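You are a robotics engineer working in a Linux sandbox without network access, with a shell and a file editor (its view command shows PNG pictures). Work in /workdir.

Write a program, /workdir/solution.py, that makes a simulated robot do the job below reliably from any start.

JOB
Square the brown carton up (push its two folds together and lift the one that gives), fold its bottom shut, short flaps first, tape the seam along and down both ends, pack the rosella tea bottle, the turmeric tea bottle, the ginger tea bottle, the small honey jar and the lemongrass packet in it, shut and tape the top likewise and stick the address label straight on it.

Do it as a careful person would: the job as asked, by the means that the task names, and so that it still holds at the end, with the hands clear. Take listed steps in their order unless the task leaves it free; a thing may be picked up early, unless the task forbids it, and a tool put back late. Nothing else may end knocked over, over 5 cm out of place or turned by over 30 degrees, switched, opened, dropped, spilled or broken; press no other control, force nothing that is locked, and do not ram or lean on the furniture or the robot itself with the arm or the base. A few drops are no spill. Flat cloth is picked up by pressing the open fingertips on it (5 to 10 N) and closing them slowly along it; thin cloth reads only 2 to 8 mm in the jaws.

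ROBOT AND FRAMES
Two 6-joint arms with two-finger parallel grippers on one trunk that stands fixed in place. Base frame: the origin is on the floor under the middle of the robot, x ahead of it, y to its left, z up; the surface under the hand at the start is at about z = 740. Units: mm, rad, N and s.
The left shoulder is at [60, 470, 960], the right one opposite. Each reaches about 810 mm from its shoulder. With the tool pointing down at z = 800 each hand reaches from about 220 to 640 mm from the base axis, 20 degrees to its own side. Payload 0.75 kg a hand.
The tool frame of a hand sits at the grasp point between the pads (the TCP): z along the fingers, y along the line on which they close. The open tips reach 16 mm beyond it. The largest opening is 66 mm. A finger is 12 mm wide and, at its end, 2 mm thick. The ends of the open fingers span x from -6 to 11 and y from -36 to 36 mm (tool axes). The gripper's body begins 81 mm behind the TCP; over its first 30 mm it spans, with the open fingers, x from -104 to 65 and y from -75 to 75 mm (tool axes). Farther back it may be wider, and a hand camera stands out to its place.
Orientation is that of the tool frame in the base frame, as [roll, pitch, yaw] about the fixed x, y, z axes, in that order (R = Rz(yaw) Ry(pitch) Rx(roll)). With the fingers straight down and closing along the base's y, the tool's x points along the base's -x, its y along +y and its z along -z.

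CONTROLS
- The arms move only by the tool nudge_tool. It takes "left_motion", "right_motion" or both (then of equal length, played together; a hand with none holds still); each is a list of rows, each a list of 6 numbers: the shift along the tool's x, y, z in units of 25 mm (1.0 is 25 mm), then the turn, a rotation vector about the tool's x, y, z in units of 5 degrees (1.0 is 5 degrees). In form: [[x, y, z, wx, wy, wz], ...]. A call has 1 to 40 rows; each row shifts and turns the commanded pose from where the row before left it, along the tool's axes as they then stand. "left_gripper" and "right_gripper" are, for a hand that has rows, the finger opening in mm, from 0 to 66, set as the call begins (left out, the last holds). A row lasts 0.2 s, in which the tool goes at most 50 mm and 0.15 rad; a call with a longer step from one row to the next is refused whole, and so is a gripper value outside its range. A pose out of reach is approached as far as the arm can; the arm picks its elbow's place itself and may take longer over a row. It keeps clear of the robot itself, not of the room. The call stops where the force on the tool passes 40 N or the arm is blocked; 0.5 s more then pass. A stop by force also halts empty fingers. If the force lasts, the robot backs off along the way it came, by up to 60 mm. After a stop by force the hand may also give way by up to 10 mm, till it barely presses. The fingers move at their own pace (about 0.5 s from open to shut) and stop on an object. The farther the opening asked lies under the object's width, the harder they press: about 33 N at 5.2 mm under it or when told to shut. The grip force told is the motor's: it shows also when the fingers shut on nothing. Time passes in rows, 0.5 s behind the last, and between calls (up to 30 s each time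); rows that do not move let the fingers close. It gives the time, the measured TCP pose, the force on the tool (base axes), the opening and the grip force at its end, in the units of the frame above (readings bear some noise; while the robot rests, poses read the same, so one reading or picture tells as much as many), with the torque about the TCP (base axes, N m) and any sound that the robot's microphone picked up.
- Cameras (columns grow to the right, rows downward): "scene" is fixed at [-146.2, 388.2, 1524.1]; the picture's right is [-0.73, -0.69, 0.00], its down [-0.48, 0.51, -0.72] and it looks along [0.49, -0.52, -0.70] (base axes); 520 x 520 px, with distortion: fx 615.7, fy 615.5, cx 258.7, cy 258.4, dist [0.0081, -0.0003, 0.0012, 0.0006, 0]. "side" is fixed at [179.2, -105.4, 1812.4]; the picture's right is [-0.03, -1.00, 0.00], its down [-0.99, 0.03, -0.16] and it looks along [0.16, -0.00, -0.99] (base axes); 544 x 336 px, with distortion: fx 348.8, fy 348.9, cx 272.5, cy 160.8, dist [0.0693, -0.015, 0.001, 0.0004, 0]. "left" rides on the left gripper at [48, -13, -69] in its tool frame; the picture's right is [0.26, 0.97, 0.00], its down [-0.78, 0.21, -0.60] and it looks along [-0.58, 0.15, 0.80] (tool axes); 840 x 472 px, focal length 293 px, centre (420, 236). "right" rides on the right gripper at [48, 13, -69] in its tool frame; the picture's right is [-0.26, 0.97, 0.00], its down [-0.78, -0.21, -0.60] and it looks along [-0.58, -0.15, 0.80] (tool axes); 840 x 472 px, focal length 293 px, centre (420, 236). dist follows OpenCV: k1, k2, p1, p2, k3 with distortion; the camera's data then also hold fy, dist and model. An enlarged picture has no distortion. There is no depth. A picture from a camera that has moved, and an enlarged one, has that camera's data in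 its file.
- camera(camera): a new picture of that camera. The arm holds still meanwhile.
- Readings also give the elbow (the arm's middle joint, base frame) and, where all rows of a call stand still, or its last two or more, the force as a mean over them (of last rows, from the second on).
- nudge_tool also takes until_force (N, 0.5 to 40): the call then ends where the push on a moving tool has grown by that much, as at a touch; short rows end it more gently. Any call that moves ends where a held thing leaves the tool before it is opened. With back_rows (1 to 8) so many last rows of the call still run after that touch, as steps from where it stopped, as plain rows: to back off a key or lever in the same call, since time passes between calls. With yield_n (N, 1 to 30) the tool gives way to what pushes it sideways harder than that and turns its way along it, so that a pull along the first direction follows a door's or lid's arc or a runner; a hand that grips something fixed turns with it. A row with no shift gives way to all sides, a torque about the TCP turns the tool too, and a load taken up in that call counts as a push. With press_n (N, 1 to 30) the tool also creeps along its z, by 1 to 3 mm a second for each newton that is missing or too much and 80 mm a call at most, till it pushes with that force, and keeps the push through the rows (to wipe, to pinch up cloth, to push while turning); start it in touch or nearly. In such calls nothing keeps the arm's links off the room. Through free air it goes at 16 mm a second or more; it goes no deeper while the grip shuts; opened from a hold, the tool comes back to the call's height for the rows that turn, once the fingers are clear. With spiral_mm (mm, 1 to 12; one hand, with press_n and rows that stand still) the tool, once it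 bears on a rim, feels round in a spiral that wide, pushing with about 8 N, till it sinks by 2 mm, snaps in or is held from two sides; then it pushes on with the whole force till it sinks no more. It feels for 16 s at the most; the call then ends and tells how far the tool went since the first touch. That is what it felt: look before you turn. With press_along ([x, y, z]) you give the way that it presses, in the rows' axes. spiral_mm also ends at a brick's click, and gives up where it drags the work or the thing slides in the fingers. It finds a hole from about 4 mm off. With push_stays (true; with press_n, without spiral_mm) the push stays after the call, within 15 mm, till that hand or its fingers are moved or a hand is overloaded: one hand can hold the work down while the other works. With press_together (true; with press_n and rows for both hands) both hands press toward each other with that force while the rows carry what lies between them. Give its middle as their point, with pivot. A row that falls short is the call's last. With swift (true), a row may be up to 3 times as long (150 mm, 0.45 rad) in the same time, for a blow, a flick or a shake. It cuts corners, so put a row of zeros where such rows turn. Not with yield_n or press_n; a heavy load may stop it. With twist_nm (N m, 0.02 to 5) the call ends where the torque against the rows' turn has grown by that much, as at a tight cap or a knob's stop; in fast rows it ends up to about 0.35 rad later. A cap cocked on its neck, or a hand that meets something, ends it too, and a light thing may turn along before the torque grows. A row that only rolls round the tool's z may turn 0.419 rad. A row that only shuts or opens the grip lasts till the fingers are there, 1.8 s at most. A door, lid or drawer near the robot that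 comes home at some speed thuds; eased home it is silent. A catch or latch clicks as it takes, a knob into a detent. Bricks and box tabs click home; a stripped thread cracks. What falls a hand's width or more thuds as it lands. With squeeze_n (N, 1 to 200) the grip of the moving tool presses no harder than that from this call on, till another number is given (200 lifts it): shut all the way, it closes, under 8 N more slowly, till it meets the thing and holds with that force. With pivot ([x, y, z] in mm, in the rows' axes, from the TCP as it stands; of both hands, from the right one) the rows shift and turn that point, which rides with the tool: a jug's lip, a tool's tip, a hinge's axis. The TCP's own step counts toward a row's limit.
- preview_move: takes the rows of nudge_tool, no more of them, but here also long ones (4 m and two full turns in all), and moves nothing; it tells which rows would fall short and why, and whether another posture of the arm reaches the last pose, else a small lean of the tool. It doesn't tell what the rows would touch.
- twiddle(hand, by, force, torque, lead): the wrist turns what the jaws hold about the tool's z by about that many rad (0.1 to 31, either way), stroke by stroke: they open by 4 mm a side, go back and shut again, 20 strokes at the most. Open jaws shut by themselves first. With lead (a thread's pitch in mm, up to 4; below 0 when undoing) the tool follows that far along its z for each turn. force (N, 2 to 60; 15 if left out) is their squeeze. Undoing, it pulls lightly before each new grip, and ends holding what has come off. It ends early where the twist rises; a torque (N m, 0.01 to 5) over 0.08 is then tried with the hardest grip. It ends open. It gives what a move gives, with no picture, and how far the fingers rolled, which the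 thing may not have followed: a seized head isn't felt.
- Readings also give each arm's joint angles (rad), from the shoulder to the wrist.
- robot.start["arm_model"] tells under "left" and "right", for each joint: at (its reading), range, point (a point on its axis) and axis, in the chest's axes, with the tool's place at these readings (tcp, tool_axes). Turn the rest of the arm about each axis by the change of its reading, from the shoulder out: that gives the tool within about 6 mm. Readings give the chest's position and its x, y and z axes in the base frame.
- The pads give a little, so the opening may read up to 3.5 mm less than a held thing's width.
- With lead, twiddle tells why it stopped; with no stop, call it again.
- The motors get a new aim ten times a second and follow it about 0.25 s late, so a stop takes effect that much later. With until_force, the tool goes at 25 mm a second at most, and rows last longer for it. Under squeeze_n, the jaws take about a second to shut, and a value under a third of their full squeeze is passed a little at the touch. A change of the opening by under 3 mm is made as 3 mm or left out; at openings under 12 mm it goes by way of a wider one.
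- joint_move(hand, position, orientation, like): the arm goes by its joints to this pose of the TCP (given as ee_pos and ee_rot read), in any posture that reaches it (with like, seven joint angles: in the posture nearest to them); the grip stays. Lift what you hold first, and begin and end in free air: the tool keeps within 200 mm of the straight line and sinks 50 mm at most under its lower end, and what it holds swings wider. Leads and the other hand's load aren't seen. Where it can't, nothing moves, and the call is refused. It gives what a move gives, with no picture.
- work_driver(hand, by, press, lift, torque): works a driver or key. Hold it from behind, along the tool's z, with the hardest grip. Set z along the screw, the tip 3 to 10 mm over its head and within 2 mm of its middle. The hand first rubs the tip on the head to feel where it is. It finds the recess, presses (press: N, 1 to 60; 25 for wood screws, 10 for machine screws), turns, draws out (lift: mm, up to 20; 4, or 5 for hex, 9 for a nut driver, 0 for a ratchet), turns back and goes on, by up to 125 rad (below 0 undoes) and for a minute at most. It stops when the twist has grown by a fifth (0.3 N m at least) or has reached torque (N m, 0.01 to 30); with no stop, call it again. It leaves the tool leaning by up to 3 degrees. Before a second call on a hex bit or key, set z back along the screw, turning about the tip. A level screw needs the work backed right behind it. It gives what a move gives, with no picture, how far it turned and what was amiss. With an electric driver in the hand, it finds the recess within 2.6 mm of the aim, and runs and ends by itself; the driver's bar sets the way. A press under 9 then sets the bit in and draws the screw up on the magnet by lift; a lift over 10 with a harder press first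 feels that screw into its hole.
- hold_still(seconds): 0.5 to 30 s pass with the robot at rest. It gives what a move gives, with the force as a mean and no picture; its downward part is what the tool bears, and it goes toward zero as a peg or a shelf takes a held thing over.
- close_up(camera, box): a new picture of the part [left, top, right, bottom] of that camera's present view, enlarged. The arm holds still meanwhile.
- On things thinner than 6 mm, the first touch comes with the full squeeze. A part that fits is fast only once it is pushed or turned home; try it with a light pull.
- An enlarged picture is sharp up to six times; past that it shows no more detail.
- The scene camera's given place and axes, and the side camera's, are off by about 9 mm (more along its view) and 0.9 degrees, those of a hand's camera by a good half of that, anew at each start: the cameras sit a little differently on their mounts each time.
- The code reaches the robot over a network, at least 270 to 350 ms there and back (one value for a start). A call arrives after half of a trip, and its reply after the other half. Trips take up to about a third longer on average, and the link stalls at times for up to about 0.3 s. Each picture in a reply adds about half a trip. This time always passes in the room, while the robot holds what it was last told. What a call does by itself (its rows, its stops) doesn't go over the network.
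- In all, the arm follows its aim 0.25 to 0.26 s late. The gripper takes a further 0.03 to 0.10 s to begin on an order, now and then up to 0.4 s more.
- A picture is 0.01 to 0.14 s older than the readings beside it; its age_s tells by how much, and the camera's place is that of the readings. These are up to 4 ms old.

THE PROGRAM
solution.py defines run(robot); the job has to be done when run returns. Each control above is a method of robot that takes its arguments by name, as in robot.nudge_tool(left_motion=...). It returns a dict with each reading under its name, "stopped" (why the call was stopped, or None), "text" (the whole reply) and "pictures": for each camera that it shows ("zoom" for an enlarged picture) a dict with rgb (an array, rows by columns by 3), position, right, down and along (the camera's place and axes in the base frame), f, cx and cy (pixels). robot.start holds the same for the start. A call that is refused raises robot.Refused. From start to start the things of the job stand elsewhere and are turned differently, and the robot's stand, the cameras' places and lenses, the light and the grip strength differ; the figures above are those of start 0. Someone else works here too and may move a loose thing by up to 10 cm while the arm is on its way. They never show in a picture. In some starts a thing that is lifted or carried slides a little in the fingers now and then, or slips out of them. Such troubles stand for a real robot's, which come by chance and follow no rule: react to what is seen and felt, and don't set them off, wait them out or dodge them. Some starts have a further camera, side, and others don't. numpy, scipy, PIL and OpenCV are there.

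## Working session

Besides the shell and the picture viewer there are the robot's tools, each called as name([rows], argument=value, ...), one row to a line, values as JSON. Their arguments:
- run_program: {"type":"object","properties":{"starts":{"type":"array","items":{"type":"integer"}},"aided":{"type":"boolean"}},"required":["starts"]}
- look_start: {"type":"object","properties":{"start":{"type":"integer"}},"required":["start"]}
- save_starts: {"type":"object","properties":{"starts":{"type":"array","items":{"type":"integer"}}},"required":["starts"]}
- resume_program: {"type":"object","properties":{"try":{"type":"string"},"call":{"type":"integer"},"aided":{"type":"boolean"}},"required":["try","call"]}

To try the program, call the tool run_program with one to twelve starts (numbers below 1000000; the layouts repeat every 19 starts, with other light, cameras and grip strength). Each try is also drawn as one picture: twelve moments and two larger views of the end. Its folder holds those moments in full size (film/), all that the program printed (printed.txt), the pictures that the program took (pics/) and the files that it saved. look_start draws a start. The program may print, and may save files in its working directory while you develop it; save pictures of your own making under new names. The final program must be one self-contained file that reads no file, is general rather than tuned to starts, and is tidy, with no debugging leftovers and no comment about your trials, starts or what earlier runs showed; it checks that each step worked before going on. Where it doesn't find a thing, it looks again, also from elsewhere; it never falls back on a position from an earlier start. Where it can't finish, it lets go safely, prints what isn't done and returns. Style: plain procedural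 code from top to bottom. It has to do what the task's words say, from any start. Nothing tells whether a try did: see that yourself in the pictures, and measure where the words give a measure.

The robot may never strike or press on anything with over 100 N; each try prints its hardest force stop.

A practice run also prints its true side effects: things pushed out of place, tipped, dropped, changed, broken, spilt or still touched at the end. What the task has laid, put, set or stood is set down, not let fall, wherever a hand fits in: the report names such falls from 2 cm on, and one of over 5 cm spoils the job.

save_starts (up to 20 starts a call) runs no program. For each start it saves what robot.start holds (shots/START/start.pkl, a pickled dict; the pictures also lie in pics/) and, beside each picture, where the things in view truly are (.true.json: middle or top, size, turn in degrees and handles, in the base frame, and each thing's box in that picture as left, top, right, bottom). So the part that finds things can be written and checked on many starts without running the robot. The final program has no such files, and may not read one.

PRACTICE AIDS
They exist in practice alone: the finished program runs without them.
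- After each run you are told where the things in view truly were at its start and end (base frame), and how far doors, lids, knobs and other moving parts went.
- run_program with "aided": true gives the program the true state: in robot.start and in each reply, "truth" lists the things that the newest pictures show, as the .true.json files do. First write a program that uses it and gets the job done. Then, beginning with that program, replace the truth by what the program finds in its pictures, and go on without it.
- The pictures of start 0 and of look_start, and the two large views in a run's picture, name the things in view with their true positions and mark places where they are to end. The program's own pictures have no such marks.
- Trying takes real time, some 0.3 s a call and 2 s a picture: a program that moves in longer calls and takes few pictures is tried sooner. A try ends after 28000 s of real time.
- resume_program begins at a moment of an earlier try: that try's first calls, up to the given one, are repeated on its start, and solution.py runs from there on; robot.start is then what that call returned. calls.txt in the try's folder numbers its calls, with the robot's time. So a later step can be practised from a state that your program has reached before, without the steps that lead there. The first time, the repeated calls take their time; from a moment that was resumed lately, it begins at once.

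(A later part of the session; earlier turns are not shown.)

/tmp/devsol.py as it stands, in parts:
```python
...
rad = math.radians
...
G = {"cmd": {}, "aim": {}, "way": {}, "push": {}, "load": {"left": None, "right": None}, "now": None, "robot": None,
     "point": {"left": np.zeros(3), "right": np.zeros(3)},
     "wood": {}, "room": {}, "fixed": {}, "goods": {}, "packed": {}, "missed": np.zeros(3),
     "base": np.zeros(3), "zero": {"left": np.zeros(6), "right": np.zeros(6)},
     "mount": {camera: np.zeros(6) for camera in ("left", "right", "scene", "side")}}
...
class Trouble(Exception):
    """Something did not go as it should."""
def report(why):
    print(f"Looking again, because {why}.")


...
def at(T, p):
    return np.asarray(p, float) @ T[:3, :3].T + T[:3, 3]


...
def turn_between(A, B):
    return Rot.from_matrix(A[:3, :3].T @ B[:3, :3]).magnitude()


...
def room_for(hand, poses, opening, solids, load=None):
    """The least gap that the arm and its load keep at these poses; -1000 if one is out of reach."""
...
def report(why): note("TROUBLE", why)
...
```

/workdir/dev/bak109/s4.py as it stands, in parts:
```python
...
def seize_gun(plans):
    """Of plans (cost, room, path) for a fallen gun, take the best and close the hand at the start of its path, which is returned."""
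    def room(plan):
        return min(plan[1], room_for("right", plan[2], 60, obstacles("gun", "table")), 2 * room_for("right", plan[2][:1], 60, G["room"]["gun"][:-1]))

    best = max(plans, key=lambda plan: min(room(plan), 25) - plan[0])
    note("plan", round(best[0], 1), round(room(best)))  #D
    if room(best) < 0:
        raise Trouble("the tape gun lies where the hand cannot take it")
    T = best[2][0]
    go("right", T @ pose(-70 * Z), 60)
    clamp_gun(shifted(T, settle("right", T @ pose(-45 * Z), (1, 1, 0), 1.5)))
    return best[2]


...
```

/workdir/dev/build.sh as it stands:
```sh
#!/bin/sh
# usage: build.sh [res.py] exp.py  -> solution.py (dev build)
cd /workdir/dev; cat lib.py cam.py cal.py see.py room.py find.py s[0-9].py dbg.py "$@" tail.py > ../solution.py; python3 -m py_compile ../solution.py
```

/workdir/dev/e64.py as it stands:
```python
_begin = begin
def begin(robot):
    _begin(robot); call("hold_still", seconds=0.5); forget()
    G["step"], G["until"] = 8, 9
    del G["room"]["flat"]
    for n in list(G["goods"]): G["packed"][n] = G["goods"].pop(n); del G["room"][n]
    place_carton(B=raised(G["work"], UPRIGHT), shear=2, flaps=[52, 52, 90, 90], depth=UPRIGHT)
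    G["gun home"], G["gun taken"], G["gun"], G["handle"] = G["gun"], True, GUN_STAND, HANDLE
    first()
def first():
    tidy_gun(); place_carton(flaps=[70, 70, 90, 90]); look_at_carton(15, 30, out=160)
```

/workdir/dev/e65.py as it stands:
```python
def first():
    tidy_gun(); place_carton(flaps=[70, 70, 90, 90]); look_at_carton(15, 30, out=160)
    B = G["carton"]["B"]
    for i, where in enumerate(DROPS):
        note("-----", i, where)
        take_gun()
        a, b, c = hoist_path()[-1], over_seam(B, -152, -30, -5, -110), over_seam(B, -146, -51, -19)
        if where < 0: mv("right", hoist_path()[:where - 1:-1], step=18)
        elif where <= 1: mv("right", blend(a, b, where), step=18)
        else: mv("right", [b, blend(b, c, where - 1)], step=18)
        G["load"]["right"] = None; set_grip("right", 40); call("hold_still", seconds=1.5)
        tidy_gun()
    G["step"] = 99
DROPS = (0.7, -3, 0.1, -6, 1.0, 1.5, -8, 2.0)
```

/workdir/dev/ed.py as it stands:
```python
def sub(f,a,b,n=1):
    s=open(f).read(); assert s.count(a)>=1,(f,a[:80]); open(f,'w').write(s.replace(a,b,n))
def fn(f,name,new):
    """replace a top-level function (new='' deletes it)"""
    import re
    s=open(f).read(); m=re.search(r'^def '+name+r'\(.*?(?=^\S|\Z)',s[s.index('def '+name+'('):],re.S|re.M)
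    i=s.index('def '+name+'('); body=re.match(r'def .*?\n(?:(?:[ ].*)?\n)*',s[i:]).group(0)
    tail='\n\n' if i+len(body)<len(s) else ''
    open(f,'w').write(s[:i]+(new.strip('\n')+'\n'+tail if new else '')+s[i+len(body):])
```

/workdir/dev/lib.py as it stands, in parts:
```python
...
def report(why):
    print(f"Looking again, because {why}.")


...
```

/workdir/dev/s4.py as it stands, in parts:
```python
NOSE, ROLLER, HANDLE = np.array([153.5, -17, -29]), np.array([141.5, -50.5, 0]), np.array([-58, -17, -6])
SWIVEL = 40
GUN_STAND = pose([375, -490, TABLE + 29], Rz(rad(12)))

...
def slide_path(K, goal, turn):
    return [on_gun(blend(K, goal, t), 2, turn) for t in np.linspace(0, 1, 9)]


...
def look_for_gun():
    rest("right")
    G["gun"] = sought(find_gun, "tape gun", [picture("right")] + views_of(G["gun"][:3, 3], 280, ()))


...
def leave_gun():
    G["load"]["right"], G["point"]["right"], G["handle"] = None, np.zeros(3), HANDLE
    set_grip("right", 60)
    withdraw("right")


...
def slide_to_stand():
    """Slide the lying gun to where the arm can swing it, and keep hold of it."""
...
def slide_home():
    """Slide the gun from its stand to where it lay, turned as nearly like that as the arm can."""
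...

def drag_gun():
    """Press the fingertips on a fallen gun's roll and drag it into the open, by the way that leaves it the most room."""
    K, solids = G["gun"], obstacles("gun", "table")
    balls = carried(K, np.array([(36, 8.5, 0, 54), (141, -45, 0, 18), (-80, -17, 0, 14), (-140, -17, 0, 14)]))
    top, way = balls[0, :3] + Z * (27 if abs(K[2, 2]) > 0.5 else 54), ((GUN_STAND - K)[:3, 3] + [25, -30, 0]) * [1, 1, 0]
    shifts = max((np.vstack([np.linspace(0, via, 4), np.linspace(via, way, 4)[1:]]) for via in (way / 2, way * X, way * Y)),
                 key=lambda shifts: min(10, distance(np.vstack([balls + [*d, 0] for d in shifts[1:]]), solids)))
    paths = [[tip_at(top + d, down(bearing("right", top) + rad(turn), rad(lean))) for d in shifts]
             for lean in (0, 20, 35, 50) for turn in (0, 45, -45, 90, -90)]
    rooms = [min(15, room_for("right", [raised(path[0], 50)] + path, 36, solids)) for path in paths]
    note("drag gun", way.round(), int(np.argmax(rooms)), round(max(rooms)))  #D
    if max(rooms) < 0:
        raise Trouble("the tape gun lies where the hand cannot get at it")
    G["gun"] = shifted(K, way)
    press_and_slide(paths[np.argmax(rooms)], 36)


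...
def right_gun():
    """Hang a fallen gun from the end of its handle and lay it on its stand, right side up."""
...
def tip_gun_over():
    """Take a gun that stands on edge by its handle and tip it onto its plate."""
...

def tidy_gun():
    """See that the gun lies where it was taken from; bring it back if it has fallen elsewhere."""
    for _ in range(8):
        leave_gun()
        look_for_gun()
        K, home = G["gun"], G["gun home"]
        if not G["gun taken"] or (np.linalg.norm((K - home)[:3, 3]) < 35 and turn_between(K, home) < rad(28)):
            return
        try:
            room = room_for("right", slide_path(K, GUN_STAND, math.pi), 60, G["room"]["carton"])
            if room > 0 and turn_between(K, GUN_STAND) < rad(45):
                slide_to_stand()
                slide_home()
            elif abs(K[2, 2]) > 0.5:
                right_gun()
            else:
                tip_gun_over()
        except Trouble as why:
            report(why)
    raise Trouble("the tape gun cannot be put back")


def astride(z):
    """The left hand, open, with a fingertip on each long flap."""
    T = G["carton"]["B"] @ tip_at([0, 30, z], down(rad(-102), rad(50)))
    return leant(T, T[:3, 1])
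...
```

```bash
cd /workdir/dev; grep -v "^handle\|^across\|^laid\|^     gun\|gun gripped" ../runs/112_start131/log.txt | tail -n +9 | cut -c1-170 | head -110
```

```text
gun 0.67 0.63 [ 465.7 -595.4  769. ] 32 (array([ 467.1, -596.6,  769. ]), 31.0, 0)
carton 0.48 #151 (354,-163,67) shear 3 flaps [ 52  55  92 104] | off [ 54.5 142.6   5.5] yaw -0.6 th 89 [51.8, 51.7, 97.3, 88.1]
----- 0 0.7
overturned [0.43, 0.31, 0.34, 0.32, 0.43, 0.3] [539.1 -56.7 785.5]
gun 0.62 0.58 [ 485.3 -241.2  769. ] -117 (array([ 486. , -241.6,  769. ]), -117.0, 0)
plan 2.5 -17
drag gun [ -85. -279.    0.] 13 15
dragged #179 t=2111 |r [ 393 -571  812] e=[-1 -9 -1] F=[ 9 -4  5] g=35.7
TROUBLE the tape gun had to be dragged into reach
gun 0.79 0.64 [ 402.3 -528.8  769. ] -120 (array([ 403.1, -529.6,  769. ]), -121.0, 0)
plan 2.6 46
gun 0.85 0.73 [ 374.5 -487.4  769. ] 10 (array([ 375.1, -488.6,  769. ]), 10.0, 0)
gun 0.66 0.63 [ 466.6 -596.2  769. ] 32 (array([ 467.1, -597.6,  769. ]), 32.0, 0)
----- 1 -3
gun 0.83 0.7 [ 462.3 -364.8  769. ] -138 (array([ 463.1, -364.6,  769. ]), -139.0, 0)
plan 6.9 27
gun 0.86 0.73 [ 372.2 -494.5  769. ] 13 (array([ 372.1, -495.6,  769. ]), 13.0, 0)
gun 0.66 0.63 [ 466.9 -596.8  769. ] 32 (array([ 467.1, -598.6,  769. ]), 32.0, 0)
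----- 2 0.1
overturned [0.0, 0.5, 0.0, 0.31, 0.0, 0.3] [ 570.7 -514.7  767. ]
gun 0.26 0.5 [ 570.7 -514.7  767. ] 174 (array([ 572.1, -516.6,  767. ]), 174.0, 176)
plan 4.6 26
gun 0.84 0.73 [ 370.7 -490.6  769. ] 12 (array([ 371.1, -491.6,  769. ]), 12.0, 0)
gun 0.66 0.63 [ 464.5 -595.2  769. ] 32 (array([ 465.1, -596.6,  769. ]), 32.0, 0)
----- 3 -6
gun 0.85 0.69 [ 601. -538.  769.] 119 (array([ 602.1, -538.6,  769. ]), 119.0, 0)
plan 6.1 -1000
drag gun [-201.   18.    0.] 0 15
dragged #361 t=2565 |r [ 375 -491  810] e=[-4  2 -2] F=[ 8 -1  4] g=35.7
TROUBLE the tape gun had to be dragged into reach
gun 0.87 0.71 [ 422.3 -500.   769. ] 151 (array([ 423.1, -500.6,  769. ]), 151.0, 0)
plan 2.7 46
gun 0.85 0.72 [ 373.6 -494.3  769. ] 13 (array([ 374.1, -495.6,  769. ]), 13.0, 0)
gun 0.67 0.62 [ 466. -597.  769.] 32 (array([ 467.1, -597.6,  769. ]), 32.0, 0)
----- 4 1.0
overturned [0.36, 0.34, 0.34, 0.55, 0.32, 0.39] [ 633.5 -228.7  789.5]
gun 0.33 0.55 [ 633.5 -228.7  789.5] -93 (array([ 635. , -230.6,  789. ]), -95.0, 90)
plan 0.0 -2000
drag gun [-234. -291.   -0.] 10 15
dragged #433 t=2744 |r [ 384 -563  855] e=[-8 -4 -9] F=[ 6 -2 -4] g=35.7
TROUBLE the tape gun had to be dragged into reach
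gun 0.8 0.7 [ 560. -274.  769.] -73 (array([ 560. , -274.6,  769. ]), -73.0, 0)
plan 1.7 -15
drag gun [-160. -246.    0.] 1 15
dragged #450 t=2783 |r [ 418 -557  810] e=[-3 -9 -2] F=[9 0 5] g=36.0
TROUBLE the tape gun had to be dragged into reach
gun 0.78 0.65 [ 413.4 -517.1  769. ] -94 (array([ 414.1, -517.6,  769. ]), -94.0, 0)
plan 2.1 46
gun 0.85 0.73 [ 375.5 -491.9  769. ] 13 (array([ 376.1, -492.6,  769. ]), 13.0, 0)
gun 0.67 0.62 [ 465.6 -595.5  769. ] 32 (array([ 466.1, -596.6,  769. ]), 32.0, 0)
----- 5 1.5
overturned [0.34, 0.22, 0.38, 0.24, 0.35, 0.2] [ 630.6 -248.1  789.5]
gun 0.58 0.42 [ 591.3 -268.7  769. ] 166 (array([ 595. , -256.6,  811. ]), 168.0, 38)
plan 9.9 -1000
drag gun [-191. -251.    0.] 1 15
dragged #522 t=2959 |r [ 356 -522  812] e=[-8 -7 -6] F=[ 6 -2 -3] g=35.7
TROUBLE the tape gun had to be dragged into reach
gun 0.78 0.68 [ 585.6 -277.1  769. ] 163 (array([ 586. , -276.6,  769. ]), 163.0, 0)
plan 9.9 -1000
drag gun [-186. -243.    0.] 0 15
dragged #539 t=2996 |r [ 358 -520  806] e=[-9 -4 -7] F=[ 6 -1 -3] g=35.7
TROUBLE the tape gun had to be dragged into reach
gun 0.81 0.65 [ 515.2 -390.9  769. ] 155 (array([ 516.1, -391.6,  769. ]), 154.0, 0)
plan 6.7 -3
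drag gun [-115. -129.    0.] 0 15
dragged #554 t=3026 |r [ 363 -514  810] e=[-4 -2 -3] F=[8 0 1] g=35.7
TROUBLE the tape gun had to be dragged into reach
gun 0.81 0.73 [ 411.2 -478.4  769. ] -160 (array([ 412.1, -478.6,  769. ]), -161.0, 0)
plan 3.3 46
gun 0.85 0.73 [ 371.4 -492.5  769. ] 13 (array([ 372.1, -493.6,  769. ]), 12.0, 0)
gun 0.66 0.64 [ 467.1 -594.3  769. ] 32 (array([ 468.1, -595.6,  769. ]), 32.0, 0)
----- 6 -8
overturned [0.32, 0.25, 0.47, 0.28, 0.31, 0.26] [ 451.5 -606.   789.5]
gun 0.42 0.47 [ 451.5 -606.   789.5] 47 (array([ 456.1, -606.6,  789. ]), 49.0, 90)
plan 0.0 25
tipped #625 t=3205 |r [ 421 -690  790] e=[-1  0 -2] F=[-9  7  0] g=33.6
gun 0.67 0.66 [ 495.5 -643.9  769. ] 15 (array([ 496.2, -645.6,  769. ]), 15.0, 0)
gun 0.67 0.63 [ 468.8 -594.8  769. ] 32 (array([ 469.1, -596.6,  769. ]), 32.0, 0)
----- 7 2.0
overturned [0.33, 0.25, 0.36, 0.24, 0.39, 0.23] [613.2 -67.  785.5]
gun 0.34 0.52 [ 526.6 -167.2  769. ] -3 (array([ 577. , -125.6,  769. ]), -125.0, 0)
plan 1.4 -45
drag gun [-127. -353.    0.] 16 11
dragged #679 t=3339 |r [ 426 -530  803] e=[-8 -7 -9] F=[-5  3  2] g=35.7
TROUBLE the tape gun had to be dragged into reach
gun 0.77 0.63 [ 461.6 -384.6  769. ] -87 (array([ 461.1, -384.6,  769. ]), -87.0, 0)
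plan 6.0 -11
drag gun [ -62. -135.    0.] 0 15
dragged #694 t=3370 |r [ 412 -563  810] e=[-2 -8 -2] F=[ 8 -1  5] g=35.7
TROUBLE the tape gun had to be dragged into reach
gun 0.84 0.64 [ 398.9 -526.8  769. ] -81 (array([ 398.1, -527.6,  769. ]), -82.0, 0)
plan 1.9 46
gun 0.84 0.73 [ 375.4 -492.1  769. ] 10 (array([ 376.1, -493.6,  769. ]), 10.0, 0)
gun 0.66 0.62 [ 464.7 -595.   769. ] 31 (array([ 465.1, -596.6,  769. ]), 31.0, 0)
END 737 3468 MB 299
```

```bash
cd /workdir/dev; sed -n '/^def views_from_above/,/^def square_up/p' s2.py; cat s3.py; grep -n "contextlib\|except Trouble:" *.py | grep -v "^e[0-9]\|^t[0-9]\|^res" | cut -c1-140
```

```text
def views_from_above(ends, out):
    """Pictures of the carton that the right hand takes from over its ends, and those of the fixed cameras."""
    B, views = G["carton"]["B"], []
    top = max(np.vstack(panels_of(**G["carton"]))[:, 2].max() + 45, B[2, 3] + 110)
    for side in ends:
        heading = math.atan2(-side * B[1, 1], -side * B[0, 1])
        poses = [pose([*at(B, [0, (out - k * 4) * side, 0])[:2], top], down(heading, rad(6 - k * 2))) for k in range(12)]
        go("right", next((T for T in poses if room_for("right", [T], 66, G["room"]["board"]) > 20), poses[-1]), 66)
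        views.append(picture("right"))
    return views + views_of(at(B, [0, 0, -50]), 240, ())


def look_at_carton(span, flap_span=0, out=85):
    """Measure the opened carton anew, in ever wider searches if it is not where it should be; returns the views."""
    views, believed, best = views_from_above((1, -1), out), dict(G["carton"]), (0, None)
    keep("carton", views)  #D
    near = [(span, (0, 0, 0), 0), (45, (0, 0, 0), 0), (45, (0, 0, 0), -14), (60, (0, 0, 22), 0), (60, (0, 0, -22), 0), (100, (0, 0, 0), 0)]
    far = [(50, (x, y, turn), 0) for turn in (0, 25, -25, 50, -50, 75, -75) for x in (0, 70, -70) for y in (0, 70, -70)]
    for k, (search, shift, shear) in enumerate(near + far):
        if best[0] > (0.45 if k < len(near) else 0.36):
            break
        place_carton(**dict(believed, B=nudged(believed["B"], shift), shear=believed["shear"] + shear))
        score = fit_carton(views, search, flap_span)
        if score > best[0] + 0.01:
            best = score, dict(G["carton"])
            audit_carton(f"carton {score:.2f}")  #D
    place_carton(**best[1] if best[0] > 0.33 else believed)
    if best[0] <= 0.33:
        raise Trouble("the carton is not seen in the shape that it should have")
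    if k > len(near):
        fit_carton(views, 25, flap_span)
    return views


def square_up():


SIDES = {"left": 1, "right": -1}


def edge_on(out, lean, camera):
    """A hand that leans toward out, with its closing line in that plane and its camera on the given side."""
    return axes(-Z * math.cos(rad(lean)) - out * math.sin(rad(lean)), camera)


def on_flap(B, out, fold, reach, R, clear, end=(2, 0, 15), along=0):
    """The pose with a fingertip off a flap's outer face (clear below 0: off its inner), and the way it pushes the flap."""
    c, s = math.cos(rad(fold)), math.sin(rad(fold))
    hinge, face = out * 76.8 if out[0] else out * 111.5 - Z * 3.5, out * c + Z * s
    point = hinge + reach * (Z * c - out * s) + clear * face + along * np.cross(Z, out)
    return B @ tip_at(point, R, end), -np.sign(clear) * B[:3, :3] @ face


def work_flaps(fingers, folds_, push=0, clear=2):
    """Take both hands along their flaps through these folds; fingers(hand, fold, clear) gives their poses."""
    ways = {hand: [fingers(hand, fold, clear) for fold in folds_] for hand in SIDES}
    move(*[[T for T, _ in way] for way in ways.values()], push={hand: way[-1][1] * push for hand, way in ways.items()}, step=6 + 6 * (clear > 9))
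    behind = [(way[-1][0] - tool(hand))[:3, 3] @ np.clip(way[-1][1], -1, 1) for hand, way in ways.items()]
    st(f"fold {folds_[-1]} behind {np.round(behind)}"); cs()  #D
    if push and (max(behind) > 17 or max(np.linalg.norm((way[-1][0] - tool(hand))[:3, 3]) for hand, way in ways.items()) > 30):
        work_flaps(fingers, [folds_[-1] / 2, 0], clear=6)
        raise Trouble("a flap does not give")


def centre_carton():
    """Where the empty carton has strayed from the work place, take it back by an upright long flap."""
    for _ in range(2):
        B, fold, goal = G["carton"]["B"], G["carton"]["flaps"][1], raised(G["work"], G["carton"]["depth"])
        if G["packed"] or abs(fold) > 15 or (np.linalg.norm((B - goal)[:2, 3]) < 16 and turn_between(B, goal) < rad(5)):
            return
        D = pose([-76.8, 0, 0], Ry(rad(fold))) @ pose([0, 0, 62], down(-math.pi / 2))
        note("centre", show_frame(B))  #D
        go("right", raised(B @ D, 50), 40)
        mv("right", B @ D, step=8)
        set_grip("right", 0, squeeze_n=20)
        mv("right", [raised(B @ D, 8), raised(goal @ D, 8), goal @ D], step=4, turn=0.03)
        set_grip("right", 40, squeeze_n=200)
        mv("right", raised(goal @ D, 50), step=10)
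        place_carton(B=goal)
        look_at_carton(20, 15)


def fold_short_flaps():
    """Bend both short flaps in past level, askew enough to squeeze the open tube square; they spring back part of the way.

    A hand whose flap is folded already braces the wall instead."""
    B, skew = G["carton"]["B"], np.interp(G["carton"]["shear"], (-6, 3), (36, 0)) * (not G["packed"])
    flaps = dict(zip(SIDES, G["carton"]["flaps"][2:]))

    def fingers(hand, fold, clear):
        side, stages = SIDES[hand], (20, 90, 130, 145)
        if flaps[hand] > 55:
            T, way = on_flap(B, side * Y, 0, -14, Ry(rad(8 + 19 * side)) @ edge_on(side * Y, 20 + 11 * side, X), clear)
            return T, way * max(0, math.cos(rad(fold)))
        fold += max(0, flaps[hand]) * (1 - fold / 125)
        lean = np.interp(fold, stages, (20 + 11 * side, 20, 12, 4))
        tilt = np.interp(fold, stages, (27, 30, 33, 33) if hand == "left" else (-12, -2, 12, 13))
        along = 32 + skew / 4 if hand == "left" else np.interp(fold, (90, 120), (skew * 3 / 4 - 32, -28))
        R = Ry(rad(tilt)) @ edge_on(side * Y, lean, X)
        return on_flap(B, side * Y, fold, np.interp(fold, stages, (52, 52, 50, 44)), R, clear, along=along)

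    for hand in SIDES:
        go(hand, raised(fingers(hand, 0, 32)[0], 30), 0)
    work_flaps(fingers, [0], clear=27)
    work_flaps(fingers, [0], clear=6)
    for folds_, push in (([10, 20], 2), ([30, 45], 4), ([60], 4), ([75], 4), ([90], 4), ([110, 125], 4), ([110, 95, 80, 60], 0)):
        work_flaps(fingers, folds_, push)
    move(*[shifted(G["aim"][hand], B[:3, 1] * 30 * side + [0, 40 * side, 60]) for hand, side in SIDES.items()])
    place_carton(flaps=[*G["carton"]["flaps"][:2], 72, 72])


def crease(side, peak):
    """Pinch a folded short flap toward its wall, to the peak angle or onto the goods, and ease it off; False if the hand stuck."""
    B, slant = G["carton"]["B"], rad(180 - peak)
    least = max(12.5, 3 + (1.75 + 38 * math.sin(slant)) / math.cos(slant))
    wall = 114.5 * side + 30 * math.tan(rad(G["carton"]["shear"]))

    def over_wall(opening, z):
        return B @ tip_at([30, wall + side * (max(0, opening - 48) - opening / 2), z], down(0, rad(20)), (2, 0, 15))

    def pinch(opening, z=-41, **options):
        try:
            mv("right", shifted(over_wall(opening, z), offset), push=[0, 0, -3 * (z < 0)], grip=opening, **options)
        except Trouble as why:
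            if "left the tool" not in str(why):
                raise
            note("loose")  #D
            mv("right", shifted(over_wall(opening, z), offset), push=[0, 0, -3 * (z < 0)], **options)
        st(f"crease {opening:.0f}", ["right"]); spy()  #D

    go("right", over_wall(55, 100), 55)
    offset = settle("right", over_wall(55, 50), (1, 1, 0), 1.5)
    pinch(55, step=5)
    deep, openings = (tool("right") - G["aim"]["right"])[2, 3] < 10, [55]
    for opening in np.linspace(48, least, max(2, int((48 - least) / 7) + 1)):
        if deep and gap("right") < openings[-1] + 2.5:
            pinch(opening, rest=2)
            openings.append(opening)
    for opening in openings[-2::-1]:
        pinch(opening, rest=2)
    pinch(55, 15, step=1.5)
    mv("right", over_wall(55, 100))
    return deep


def level_short_flaps():
    """Crease the short flaps ever more sharply till they stay level, for the long ones jam on them otherwise."""
    peaks = {1: 135, -1: 135}
    for _ in range(6):
        look_at_carton(10, 60)
        flaps = dict(zip(peaks, G["carton"]["flaps"][2:]))
        if min(flaps.values()) < 45:
            raise Trouble("a short flap is not folded")
        slack = [side for side in peaks if flaps[side] < 87 and peaks[side] < 171]
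        if not slack:
            return
        for side in slack:
            peak = min(171, peaks[side] + min(32, (92 - flaps[side]) / 0.75))
            note("peak", side, peak)  #D
            if crease(side, peak):
                peaks[side], flaps[side] = peak, 90
        place_carton(flaps=[*G["carton"]["flaps"][:2], *flaps.values()])


def fold_long_flaps():
    """Bend both long flaps down, after which they spring back half way.

    Where one is folded already, its hand presses it level first and so holds the carton."""
    B, flaps = G["carton"]["B"], dict(zip(SIDES, G["carton"]["flaps"]))
    spread, folded = 75 * math.sin(rad(max(0, -min(flaps.values())))), [hand for hand in SIDES if flaps[hand] > 25]
    strength = 4 if spread > 20 and not folded else 6

    def fingers(hand, fold, clear):
        R = B[:3, :3].T @ down(bearing(hand, B[:3, 3]), rad(40))
        return on_flap(B, SIDES[hand] * X, fold, 59 if folded else 53 - SIDES[hand], R, clear)

    def ready(hand, fold, clear):
        return fingers(hand, max(fold, flaps[hand]), clear) if hand in folded else (fingers(hand, 0, max(clear, 6) + spread)[0], 0 * Z)

    def folding(hand, fold, clear):
        return (fingers(hand, 90, 2)[0], -2 * Z) if hand in folded else fingers(hand, fold, clear)

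    for hand in SIDES:
        go(hand, raised(ready(hand, 0, 37)[0], 55), 0)
    work_flaps(ready, [0], clear=32)
    if folded:
        work_flaps(ready, [0, 60, 75, 90], 6)
    work_flaps(folding, [0], 2, clear=6)
    for folds_, push in (([10, 20], strength - 1), ([32], strength), ([45], strength), ([60, 75], strength), ([90], 6)):
        work_flaps(folding, folds_, push)
    work_flaps(fingers, [75, 60, 45])
    move(*[shifted(G["aim"][hand], B[:3, 0] * 30 * side + Z * 50) for hand, side in SIDES.items()])
    place_carton(flaps=[47, 47, 90, 90])


def fold_flaps():
    """Fold the short flaps and then the long ones."""
    for _ in range(5):
        try:
            if max(G["carton"]["flaps"][:2]) < 25:
                if min(G["carton"]["flaps"][2:]) < 55:
                    centre_carton()
                    fold_short_flaps()
                    rest("left")
                level_short_flaps()
            centre_carton()
            fold_long_flaps()
            rest("left")
            look_at_carton(15, 60)
            if min(G["carton"]["flaps"][:2]) > 33:
                return
        except Trouble as why:
            report(why)
            if 1 < gap("right") < 50:
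                set_grip("right", 55, squeeze_n=200)
            withdraw(*SIDES)
            rest()
            look_at_carton(25, 60)
    raise Trouble("the flaps do not stay folded")


def spread_flaps(peak):
    """Bend both long flaps outward, each with one finger of an open hand."""
    B = G["carton"]["B"]

    def fingers(hand, fold, clear):
        side = SIDES[hand]
        R = Rx(rad(-30)) @ edge_on(X, 24, Y) if hand == "left" else edge_on(-X, 10, Y)
        return on_flap(B, side * X, -fold, 55, R, -clear, (2, -33 * np.sign(side * R[0, 1]), 15), 10 * side)

    for hand in ("right", "left"):
        go(hand, raised(fingers(hand, 0, 27)[0], 50), 66)
    work_flaps(fingers, [0], clear=27)
    work_flaps(fingers, [0], clear=9)
    for folds_, push in (([10, 20], 3), ([30, 45], 4), ([60, peak], 4), ([55, 35], 0)):
        work_flaps(fingers, [min(fold, peak) for fold in folds_], push)
    move(*[raised(fingers(hand, 20, 12)[0], 60) for hand in SIDES])
    place_carton(flaps=[45 - peak, 45 - peak, *G["carton"]["flaps"][2:]])
lib.py:1:import contextlib
s1.py:47:        except Trouble:
s1.py:252:    except Trouble:
s2.py:236:        with contextlib.suppress(Trouble):
tf.py:11:            except Trouble: out.append('T')
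```

```bash
cd /workdir/dev; sed -n '/^def touch/,/^def views_from_above/p' s2.py; sed -n '/^def lift_tube/,$p' s2.py
```

```text
def touch(hand, T):
    """Lower bit by bit onto the table, which is expected near pose T; returns the pose in which the hand lies on it."""
    mv(hand, raised(T, 20), step=15)
    mv(hand, raised(T, 11), step=3)
    free = (tool(hand) - G["aim"][hand])[2, 3]
    for height in range(9, -6, -2):
        mv(hand, raised(T, height))
        if (tool(hand) - G["aim"][hand])[2, 3] > free + 2.4:
            break
    st(f"touch {height} {tool(hand)[2, 3] - T[2, 3]:.1f}", [hand])  #D
    return raised(T, tool(hand)[2, 3] - T[2, 3])


def fingertips(F):
    return np.array([at(inv(F) @ tool(hand), CORNER) for hand in SHOULDER])


def press_folds(turn):
    """Take the flat carton between the fingertips; the right one has to bear on the edge of the lower layer, not under it."""
    F, R = G["flat"], G["flat"][:3, :3]
    left, right = fold_hands(F, ([0, 115, 0], [0, -270, 0]), (12, 22), turn)
    go("left", raised(left, 60), 0)
    go("right", raised(right, 60), 0)
    left, level = raised(touch("left", left), -2), raised(touch("right", right), 3)
    right = shifted(level, settle("right", shifted(level, R @ [0, 5, 0]), tolerance=0.6) + R @ [0, 22, 0])
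    for _ in range(4):
        mv("right", right, step=3)
        for push in (9, 18):
            move(left, right, push={"left": R @ [0, -0.85 * push, -7], "right": R @ [0, push, 0]}, rest=2)
        miss = (level - tool("right"))[2, 3]
        note("fold miss", miss)  #D
        if abs(miss) < 1.3:
            return left, right
        move(left, right, push={"left": -7 * Z}, rest=2)
        right = raised(right, miss / 2)
        mv("right", shifted(right, R @ [0, -22, 0]), step=3)
    raise Trouble("the right fingertip does not keep its height")


def open_tube(F1, turn):
    """Push the two folds together, lift the right one, and bend the tube past square so that it stays so."""
    F, R = G["flat"], G["flat"][:3, :3]
    flat = press_folds(turn)
    width = math.dist(*fingertips(F))
    mv("right", shifted(flat[1], R @ [0, 3, 35]), push=R @ [0, 18, 0], step=3)
    st("lifted"); cs()  #D
    offsets = fingertips(F) - folds(16.4, 0)
    if abs(offsets[0, 1] - offsets[1, 1] - 4) > 14:
        raise Trouble("the fingertips did not catch the carton's folds")
    for opening, tilt, *leans, push, share in SQUEEZE:
        left, right = fold_hands(blend(F, F1, share), offsets + folds(opening, tilt), leans, turn)
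        squeeze = unit(at(left, CORNER) - at(right, CORNER)) * push
        move(left, right, push={"left": -squeeze, "right": squeeze}, step=8, turn=0.04)
        st(f"{opening} {width - math.dist(*fingertips(F)):.1f}"); cs()  #D
        if opening == 45 and math.dist(*fingertips(F)) > width - 7:
            move(*flat, push={"left": R @ [0, -10, 0], "right": R @ [0, 10, 0]}, step=8, turn=0.04)
            move(*flat, rest=2)
            raise Trouble("the carton's folds do not give")
    for opening, lead, push in BEND_OVER:
        if opening == 100:
            rel("left", [0, 30, 40], step=10)
            rel("left", [0, 75, 110], step=15)
        with contextlib.suppress(Trouble):
            right = fold_hands(F1, offsets + folds(opening, 0) + [0, *lead], (50, 20), turn)[1]
            mv("right", right, push=[0, *push], step=8 - 4 * (opening == OVERBEND))
        st(opening, ["right"]); cs()  #D
    rel("right", [0, -25, 25], step=8)
    del G["room"]["flat"]
    place_carton(B=lying_frame(shifted(F1, offsets.mean(0) * [1, 1, 0] + 26 * Y), -4), shear=-4, flaps=(0, 0, 0, 0), depth=STILTS)


def views_from_above(ends, out):
def lift_tube():
    """Pinch the upper bottom flap, turn the tube upright and set it on its top flaps at the work place."""
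    B, goal = G["carton"]["B"], raised(G["work"], STILTS)
    path = standing_path(B)
    make_room(np.vstack([tube_balls(C, 0) for C in path]), 5)
    rest("right")
    go("left", pinch_pose(B, 25, 50), 36)
    mv("left", pinch_pose(B, 25), step=8)
    rel("left", [0, 0, 0], grip=0, rest=5, squeeze_n=12)
    st("pinch", ["left"]); cs()  #D
    mv("left", pinch_pose(tipped(B, 6), 19), step=3)
    mv("left", [pinch_pose(tipped(B, a), 25 - a) for a in (10, 15, 20, 25)], step=8, grip=0, squeeze_n=200)
    st("tipped", ["left"]); spy()  #D
    if not 0.8 < gap("left") < 7:
        raise Trouble("the flap is not in the jaws")
    G["load"]["left"] = (1.1, [0, 0, 110])
    mv("left", [pinch_pose(C) for C in path], step=12, turn=0.07)
    st("carried", ["left"]); spy()  #D
    place_carton(B=goal, shear=G["carton"]["shear"] - 3)
    mv("left", pinch_pose(raised(goal, 10)), step=8)
    mv("left", pinch_pose(raised(goal, -1)), step=4)


def stand_up():
    for _ in range(4):
        try:
            lift_tube()
        except Trouble as why:
            report(why)
        G["load"]["left"] = None
        set_grip("left", 30, squeeze_n=200)
        mv("left", G["aim"]["left"] @ pose([0, 0, -55]), step=10)
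        rest("left")
        look_at_carton(25, 15)
        if G["carton"]["B"][2, 2] > 0.9:
            return
    raise Trouble("the carton does not stand up")


def pivot_pose(C, back=0):
    """The left hand's shut fingertips on the axis about which the carton is turned over."""
    return C @ tip_at([78.5 + back, 0, 10], down(rad(205), rad(52)), (2, 0, 15))
```

```bash
cd /workdir; for s in 093_start101 093_start106 093_start107 093_start109 093_start110 103_start118 103_start121; do echo "$s: $(sed -e 's/Looking again, because //' -e 's/a move was stopped (stopped in //' -e 's/: the held.*//' runs/$s/printed.txt | tr '\n' '|' | cut -c1-330)"; done
```

```text
093_start101: row 6 (right hand)|The carton is packed, taped and labelled.|
093_start106: row 7 (right hand)|row 6 (right hand)|The carton is packed, taped and labelled.|
093_start107: a flap does not give.|row 1 (left hand)|row 4 (left hand)|The carton is packed, taped and labelled.|
093_start109: row 6 (right hand)|Stopped because the tape gun cannot be seen. Not done: taping the bottom, turning it over, packing, folding the top, taping the top, sticking the label on.|
093_start110: row 10 (left hand)|The carton is packed, taped and labelled.|
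103_start118: the jar is not where it was.|row 5 (left hand)|row 6 (right hand)|the tape gun does not follow the carton.|The carton is packed, taped and labelled.|
103_start121: row 4 (left hand)|row 6 (right hand)|row 7 (right hand)|The carton is packed, taped and labelled.|
```

```bash
cd /workdir/runs; for f in $(grep -l "left the tool" */log.txt); do grep -B3 "left the tool" $f | grep -v "^--" | awk -v f=$f '/left the tool/{print f, "|", substr(p2,1,34), "|", substr(p1,1,34), "|", substr($0,38,24)} {p2=p1; p1=$0}'; done | sed 's/\/log.txt//' | cut -c1-150 | tail -50
```

```text
032_start0 | 28 t=141 |l [ 361  347 1123] e=[-1 | 29 t=143 |l [ 356  371 1158] e=[ 0 |  0.] F=[-2  2 -3] g=36 |
070_start14 | pinch #211 t=442 |l [ 207 -168  89 |     C=[ 336 -209  742] -90.7/1 bb= |  row 4 (left hand): the 
070_start14 |     C=[ 336 -209  742] -90.7/1 bb= | FAILED a move was stopped (stopped | (B, a), 25 - a) for a in
071_start12 | crease 26 #239 t=509 |r [ 274 -107 |     C=[ 331 -236  881] -19.9/90 lb | n row 2 (right hand): th
071_start3 | crease 34 #252 t=517 |r [283 -99 9 |     C=[ 326 -231  881] -21.8/90 lb | n row 2 (right hand): th
076_start3 | crease 48 #812 t=1544 |r [ 442 -17 |     C=[ 326 -235  807] 158.2/90 bb | n row 3 (right hand): th
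079_start0 | peak -1 163.07 | crease down #874 t=1579 |r [ 444 - | n row 3 (right hand): th
079_start1 | crease 40 #239 t=492 |r [ 293 -107 |     C=[ 341 -238  881] -18.4/90 lb | n row 3 (right hand): th
079_start12 | crease 40 #240 t=509 |r [ 275 -105 |     C=[ 322 -236  881] -20.9/90 lb | n row 3 (right hand): th
079_start14 | crease 33 #240 t=496 |r [ 268 -111 |     C=[ 323 -235  882] -20.7/90 lb | n row 3 (right hand): th
079_start14 | crease 31 #271 t=552 |r [ 426 -144 |     C=[ 305 -224  882] -11.7/90 lb | n row 2 (right hand): th
079_start16 | crease 27 #240 t=484 |r [ 265 -103 |     C=[ 316 -233  882] -21.8/90 lb | n row 3 (right hand): th
079_start16 | crease 22 #272 t=540 |r [ 430 -150 |     C=[ 305 -228  881] -11.8/90 lb | n row 3 (right hand): th
079_start17 | crease 48 #319 t=628 |r [ 440 -175 |     C=[ 315 -232  881] -20/90 lb=9 | n row 3 (right hand): th
079_start8 | crease 40 #270 t=536 |r [ 273 -105 |     C=[ 323 -235  881] -20.1/90 lb | n row 3 (right hand): th
079_start8 | crease 48 #922 t=1712 |r [ 441 -17 |     C=[ 326 -238  807] 158.9/90 bb | n row 3 (right hand): th
080_start4 | set 12 #107 t=244 |l [237  22 851] | set -1.5 #108 t=245 |l [238  19 84 | n row 3 (left hand): the
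080_start5 | trouble #88 t=224 |l [306  -2 933] |    GOODS OFF rosella [299.  81. 79 | n row 14 (left hand): th
080_start6 | trouble #679 t=1326 |r [263 100 93 |    GOODS OFF small [311. 131. 765. | n row 6 (right hand): th
081_start10 | took bottle 3 #110 t=255 |l [314 - | trouble #111 t=258 |l [315 -24 902 | n row 6 (left hand): the
082_start10 | trouble #580 t=1184 |l [501 208 89 |    GOODS OFF small [549. 241. 765. | n row 10 (left hand): th
082_start18 | trouble #105 t=237 |l [324   9 856 |    GOODS OFF small [316.   8. 772. | n row 7 (left hand): the
082_start7 | took bottle 1 #790 t=1551 |l [330  | trouble #791 t=1553 |l [331 180 87 | n row 4 (left hand): the
083_start40 | took bottle 3 #803 t=1539 |l [290  | trouble #804 t=1542 |l [289 227 87 | n row 4 (left hand): the
083_start6 | trouble #121 t=263 |l [356 -25 832 |    GOODS OFF small [353. -20. 772. | n row 4 (left hand): the
099_start109 | righting 17 22 | gun gripped #474 t=946 |r [ 228 -5 | n row 25 (right hand): t
100_start109 | handle 0.97 [-6.2 -1.1] | gun gripped #758 t=1579 |r [ 324 - | s)', 'raise Trouble(f"a 
105_start113 | trouble #386 t=1805 |r [334  69 88 |    GOODS OFF rosella [336.  72. 79 | n row 5 (right hand): th
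106_start115 | took packet #255 t=1424 |l [428 11 | trouble #256 t=1426 |l [428 112 85 | n row 7 (left hand): the
106_start115 | took bottle 3 #555 t=1916 |r [336  | trouble #556 t=1918 |r [335  78 90 | n row 7 (right hand): th
107_start115 | trouble #222 t=1363 |l [371 210 87 |    GOODS OFF small [375.  53. 765. | n row 4 (left hand): the
107_start115 | trouble #251 t=1418 |l [412 278 87 |    GOODS OFF ginger [407. 274. 795 | n row 4 (left hand): the
```

```bash
cd /workdir/dev; python3 - <<'E'
import sys; sys.path.insert(0,'/workdir/dev')
from ed import *
sub('s4.py','''        drag_gun()
        raise Trouble("the tape gun had to be dragged into reach")
''','''        raise Trouble("the tape gun lies where the hand cannot take it")
''')
fn('s4.py','tidy_gun','''def tidy_gun():
    """See that the gun lies where it was taken from; bring it back if it has fallen elsewhere, dragging it where no grip moves it."""
    before = np.zeros(3)
    for _ in range(12):
        leave_gun()
        look_for_gun()
        K, home = G["gun"], G["gun home"]
        if not G["gun taken"] or (np.linalg.norm((K - home)[:3, 3]) < 35 and turn_between(K, home) < rad(28)):
            return
        try:
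            room = room_for("right", slide_path(K, GUN_STAND, math.pi), 60, G["room"]["carton"])
            if math.dist(at(K, HUB), before) < 15:
                drag_gun()
            elif room > 0 and turn_between(K, GUN_STAND) < rad(45):
                slide_to_stand()
                slide_home()
            elif abs(K[2, 2]) > 0.5:
                right_gun()
            else:
                tip_gun_over()
        except Trouble as why:
            report(why)
        before = at(K, HUB) * (math.dist(at(K, HUB), before) >= 15)
    raise Trouble("the tape gun cannot be put back")
''')
sub('s4.py','''            if math.dist(at(K, HUB), before) < 15:
''','''            if unmoved:
''')
sub('s4.py','''        try:
            room = room_for("right", slide_path(K, GUN_STAND, math.pi), 60, G["room"]["carton"])
''','''        unmoved = math.dist(at(K, HUB), before) < 15
        before = np.zeros(3) if unmoved else at(K, HUB)
        try:
            room = room_for("right", slide_path(K, GUN_STAND, math.pi), 60, G["room"]["carton"])
''')
sub('s4.py','''        before = at(K, HUB) * (math.dist(at(K, HUB), before) >= 15)
''','')
sub('s4.py','SWIVEL = 40\n','HUB, SWIVEL = (36, 8.5, 0), 40\n')
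sub('s4.py','[(36, 8.5, 0, 54), (141','[(*HUB, 54), (141')
E
sed -n '/^def drag_gun/,/^def right_gun/p;/^def tidy_gun/,/^def astride/p' s4.py; sed -i 's/^DROPS = .*/DROPS = (-5, 1.2, 1.8)/; s/^    G\["step"\] = 99/    place_carton(flaps=[70, 70, 90, 90]); look_at_carton(15, 30, out=160)/' e65.py; ./build.sh res131.py e64.py e65.py
```

```text
def drag_gun():
    """Press the fingertips on a fallen gun's roll and drag it into the open, by the way that leaves it the most room."""
    K, solids = G["gun"], obstacles("gun", "table")
    balls = carried(K, np.array([(*HUB, 54), (141, -45, 0, 18), (-80, -17, 0, 14), (-140, -17, 0, 14)]))
    top, way = balls[0, :3] + Z * (27 if abs(K[2, 2]) > 0.5 else 54), ((GUN_STAND - K)[:3, 3] + [25, -30, 0]) * [1, 1, 0]
    shifts = max((np.vstack([np.linspace(0, via, 4), np.linspace(via, way, 4)[1:]]) for via in (way / 2, way * X, way * Y)),
                 key=lambda shifts: min(10, distance(np.vstack([balls + [*d, 0] for d in shifts[1:]]), solids)))
    paths = [[tip_at(top + d, down(bearing("right", top) + rad(turn), rad(lean))) for d in shifts]
             for lean in (0, 20, 35, 50) for turn in (0, 45, -45, 90, -90)]
    rooms = [min(15, room_for("right", [raised(path[0], 50)] + path, 36, solids)) for path in paths]
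    note("drag gun", way.round(), int(np.argmax(rooms)), round(max(rooms)))  #D
    if max(rooms) < 0:
        raise Trouble("the tape gun lies where the hand cannot get at it")
    G["gun"] = shifted(K, way)
    press_and_slide(paths[np.argmax(rooms)], 36)


def seize_gun(plans):
    """Of plans (cost, room, path) for a fallen gun, take the best and close the hand at the start of its path, which is returned."""
    def room(plan):
        return min(plan[1], room_for("right", plan[2], 60, obstacles("gun", "table")), 2 * room_for("right", plan[2][:1], 60, G["room"]["gun"][:-1]))

    best = max(plans, key=lambda plan: min(room(plan), 25) - plan[0])
    note("plan", round(best[0], 1), round(room(best)))  #D
    if room(best) < 0:
        raise Trouble("the tape gun lies where the hand cannot take it")
    T = best[2][0]
    go("right", T @ pose(-70 * Z), 60)
    clamp_gun(shifted(T, settle("right", T @ pose(-45 * Z), (1, 1, 0), 1.5)))
    return best[2]


def right_gun():
def tidy_gun():
    """See that the gun lies where it was taken from; bring it back if it has fallen elsewhere, dragging it where no grip moves it."""
    before = np.zeros(3)
    for _ in range(12):
        leave_gun()
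        look_for_gun()
        K, home = G["gun"], G["gun home"]
        if not G["gun taken"] or (np.linalg.norm((K - home)[:3, 3]) < 35 and turn_between(K, home) < rad(28)):
            return
        unmoved = math.dist(at(K, HUB), before) < 15
        before = np.zeros(3) if unmoved else at(K, HUB)
        try:
            room = room_for("right", slide_path(K, GUN_STAND, math.pi), 60, G["room"]["carton"])
            if unmoved:
                drag_gun()
            elif room > 0 and turn_between(K, GUN_STAND) < rad(45):
                slide_to_stand()
                slide_home()
            elif abs(K[2, 2]) > 0.5:
                right_gun()
            else:
                tip_gun_over()
        except Trouble as why:
            report(why)
    raise Trouble("the tape gun cannot be put back")


def astride(z):
```

resume_program(try="109_start131", call=978, aided=true)

```text
start 131: the program ran to its end; ended at 2270 s after 166 calls; force stops 0; side effects: none; picture: runs/113_start131/film.png
truly, at the start (base frame, mm): brown carton middle [336.0, -263.0, 742.0], turned -84.0 degrees; rosella tea bottle middle [276.0, -86.0, 795.0], turned -95.0 degrees; brown carton inside top [276.0, -270.0, 818.0], turned -84.0 degrees; turmeric tea bottle middle [338.0, -82.0, 795.0], turned -69.0 degrees; ginger tea bottle middle [443.0, 211.0, 795.0], turned 154.0 degrees; small honey jar middle [336.0, 137.0, 772.0], turned 136.0 degrees; lemongrass packet middle [389.0, 43.0, 770.0], turned -93.0 degrees; address label middle [509.0, 12.0, 815.0], turned -78.0 degrees; brown carton left wall middle [332.0, -228.0, 748.0], turned to 2.0 degrees (shut 90.0, open 0.0); label feeder middle [534.0, 17.0, 777.0], turned -78.0 degrees;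 brown carton left top flap middle [431.0, -217.0, 748.0], turned to 0.0 degrees (shut 90.0, open 0.0); brown carton left bottom flap middle [232.0, -239.0, 748.0], turned to 0.0 degrees (shut 90.0, open 0.0); brown carton front top flap middle [439.0, -252.0, 742.0], turned to 0.0 degrees (shut 90.0, open 0.0); brown carton front bottom flap middle [232.0, -275.0, 742.0], turned to 0.0 degrees (shut 90.0, open 0.0); brown carton back wall middle [352.0, -412.0, 751.0], turned to 178.0 degrees (shut 90.0, open 0.0); brown carton back top flap middle [455.0, -401.0, 751.0], turned to 0.0 degrees (shut 90.0, open 0.0)
truly, at the end (base frame, mm): brown carton middle [321.0, -228.0, 807.0], turned 157.0 degrees; rosella tea bottle middle [339.0, -162.0, 799.0], turned -19.0 degrees; ginger tea bottle middle [342.0, -207.0, 799.0], turned -12.0 degrees; small honey jar middle [381.0, -142.0, 778.0], turned 23.0 degrees; address label middle [509.0, 12.0, 815.0], turned -78.0 degrees; brown carton front top flap middle [333.0, -200.0, 897.0], turned to 51.8 degrees (shut 90.0, open 0.0); blue tape gun middle [497.0, -210.0, 789.0], turned -100.0 degrees; brown carton left top flap middle [417.0, -185.0, 864.0], turned to 97.2 degrees (shut 90.0, open 0.0)
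truly, parts that move: brown carton left wall turns from 90 (shut) to 0 (open) degrees: 2 at the start, 2 to 88.7 on the way, 88.7 at the end; brown carton left top flap turns from 90 (shut) to 0 (open) degrees: 0 at the start, 0 to 97.3 on the way, 97.2 at the end; brown carton left bottom flap turns from 90 (shut) to 0 (open) degrees: 0 at the start, 0 to 89.7 on the way, 89.7 at the end; brown carton front top flap turns from 90 (shut) to 0 (open) degrees: 0 at the start, 0 to 51.8 on the way, 51.8 at the end; brown carton front bottom flap turns from 90 (shut) to 0 (open) degrees: 0 at the start, 0 to 90 on the way, 90 at the end; brown carton back wall turns from 90 (shut) to 0 (open) degrees: 178 at the start, 91.3 to 178 on the way, 91.3 at the end; brown carton back top flap turns from 90 (shut) to 0 (open) degrees: 0 at the start, 0 to 51.7 on the way, 51.5 at the end; brown carton right top flap turns from 90 (shut) to 0 (open) degrees: 88.1 at the start, 88 to 88.1 on the way, 88 at the end
```

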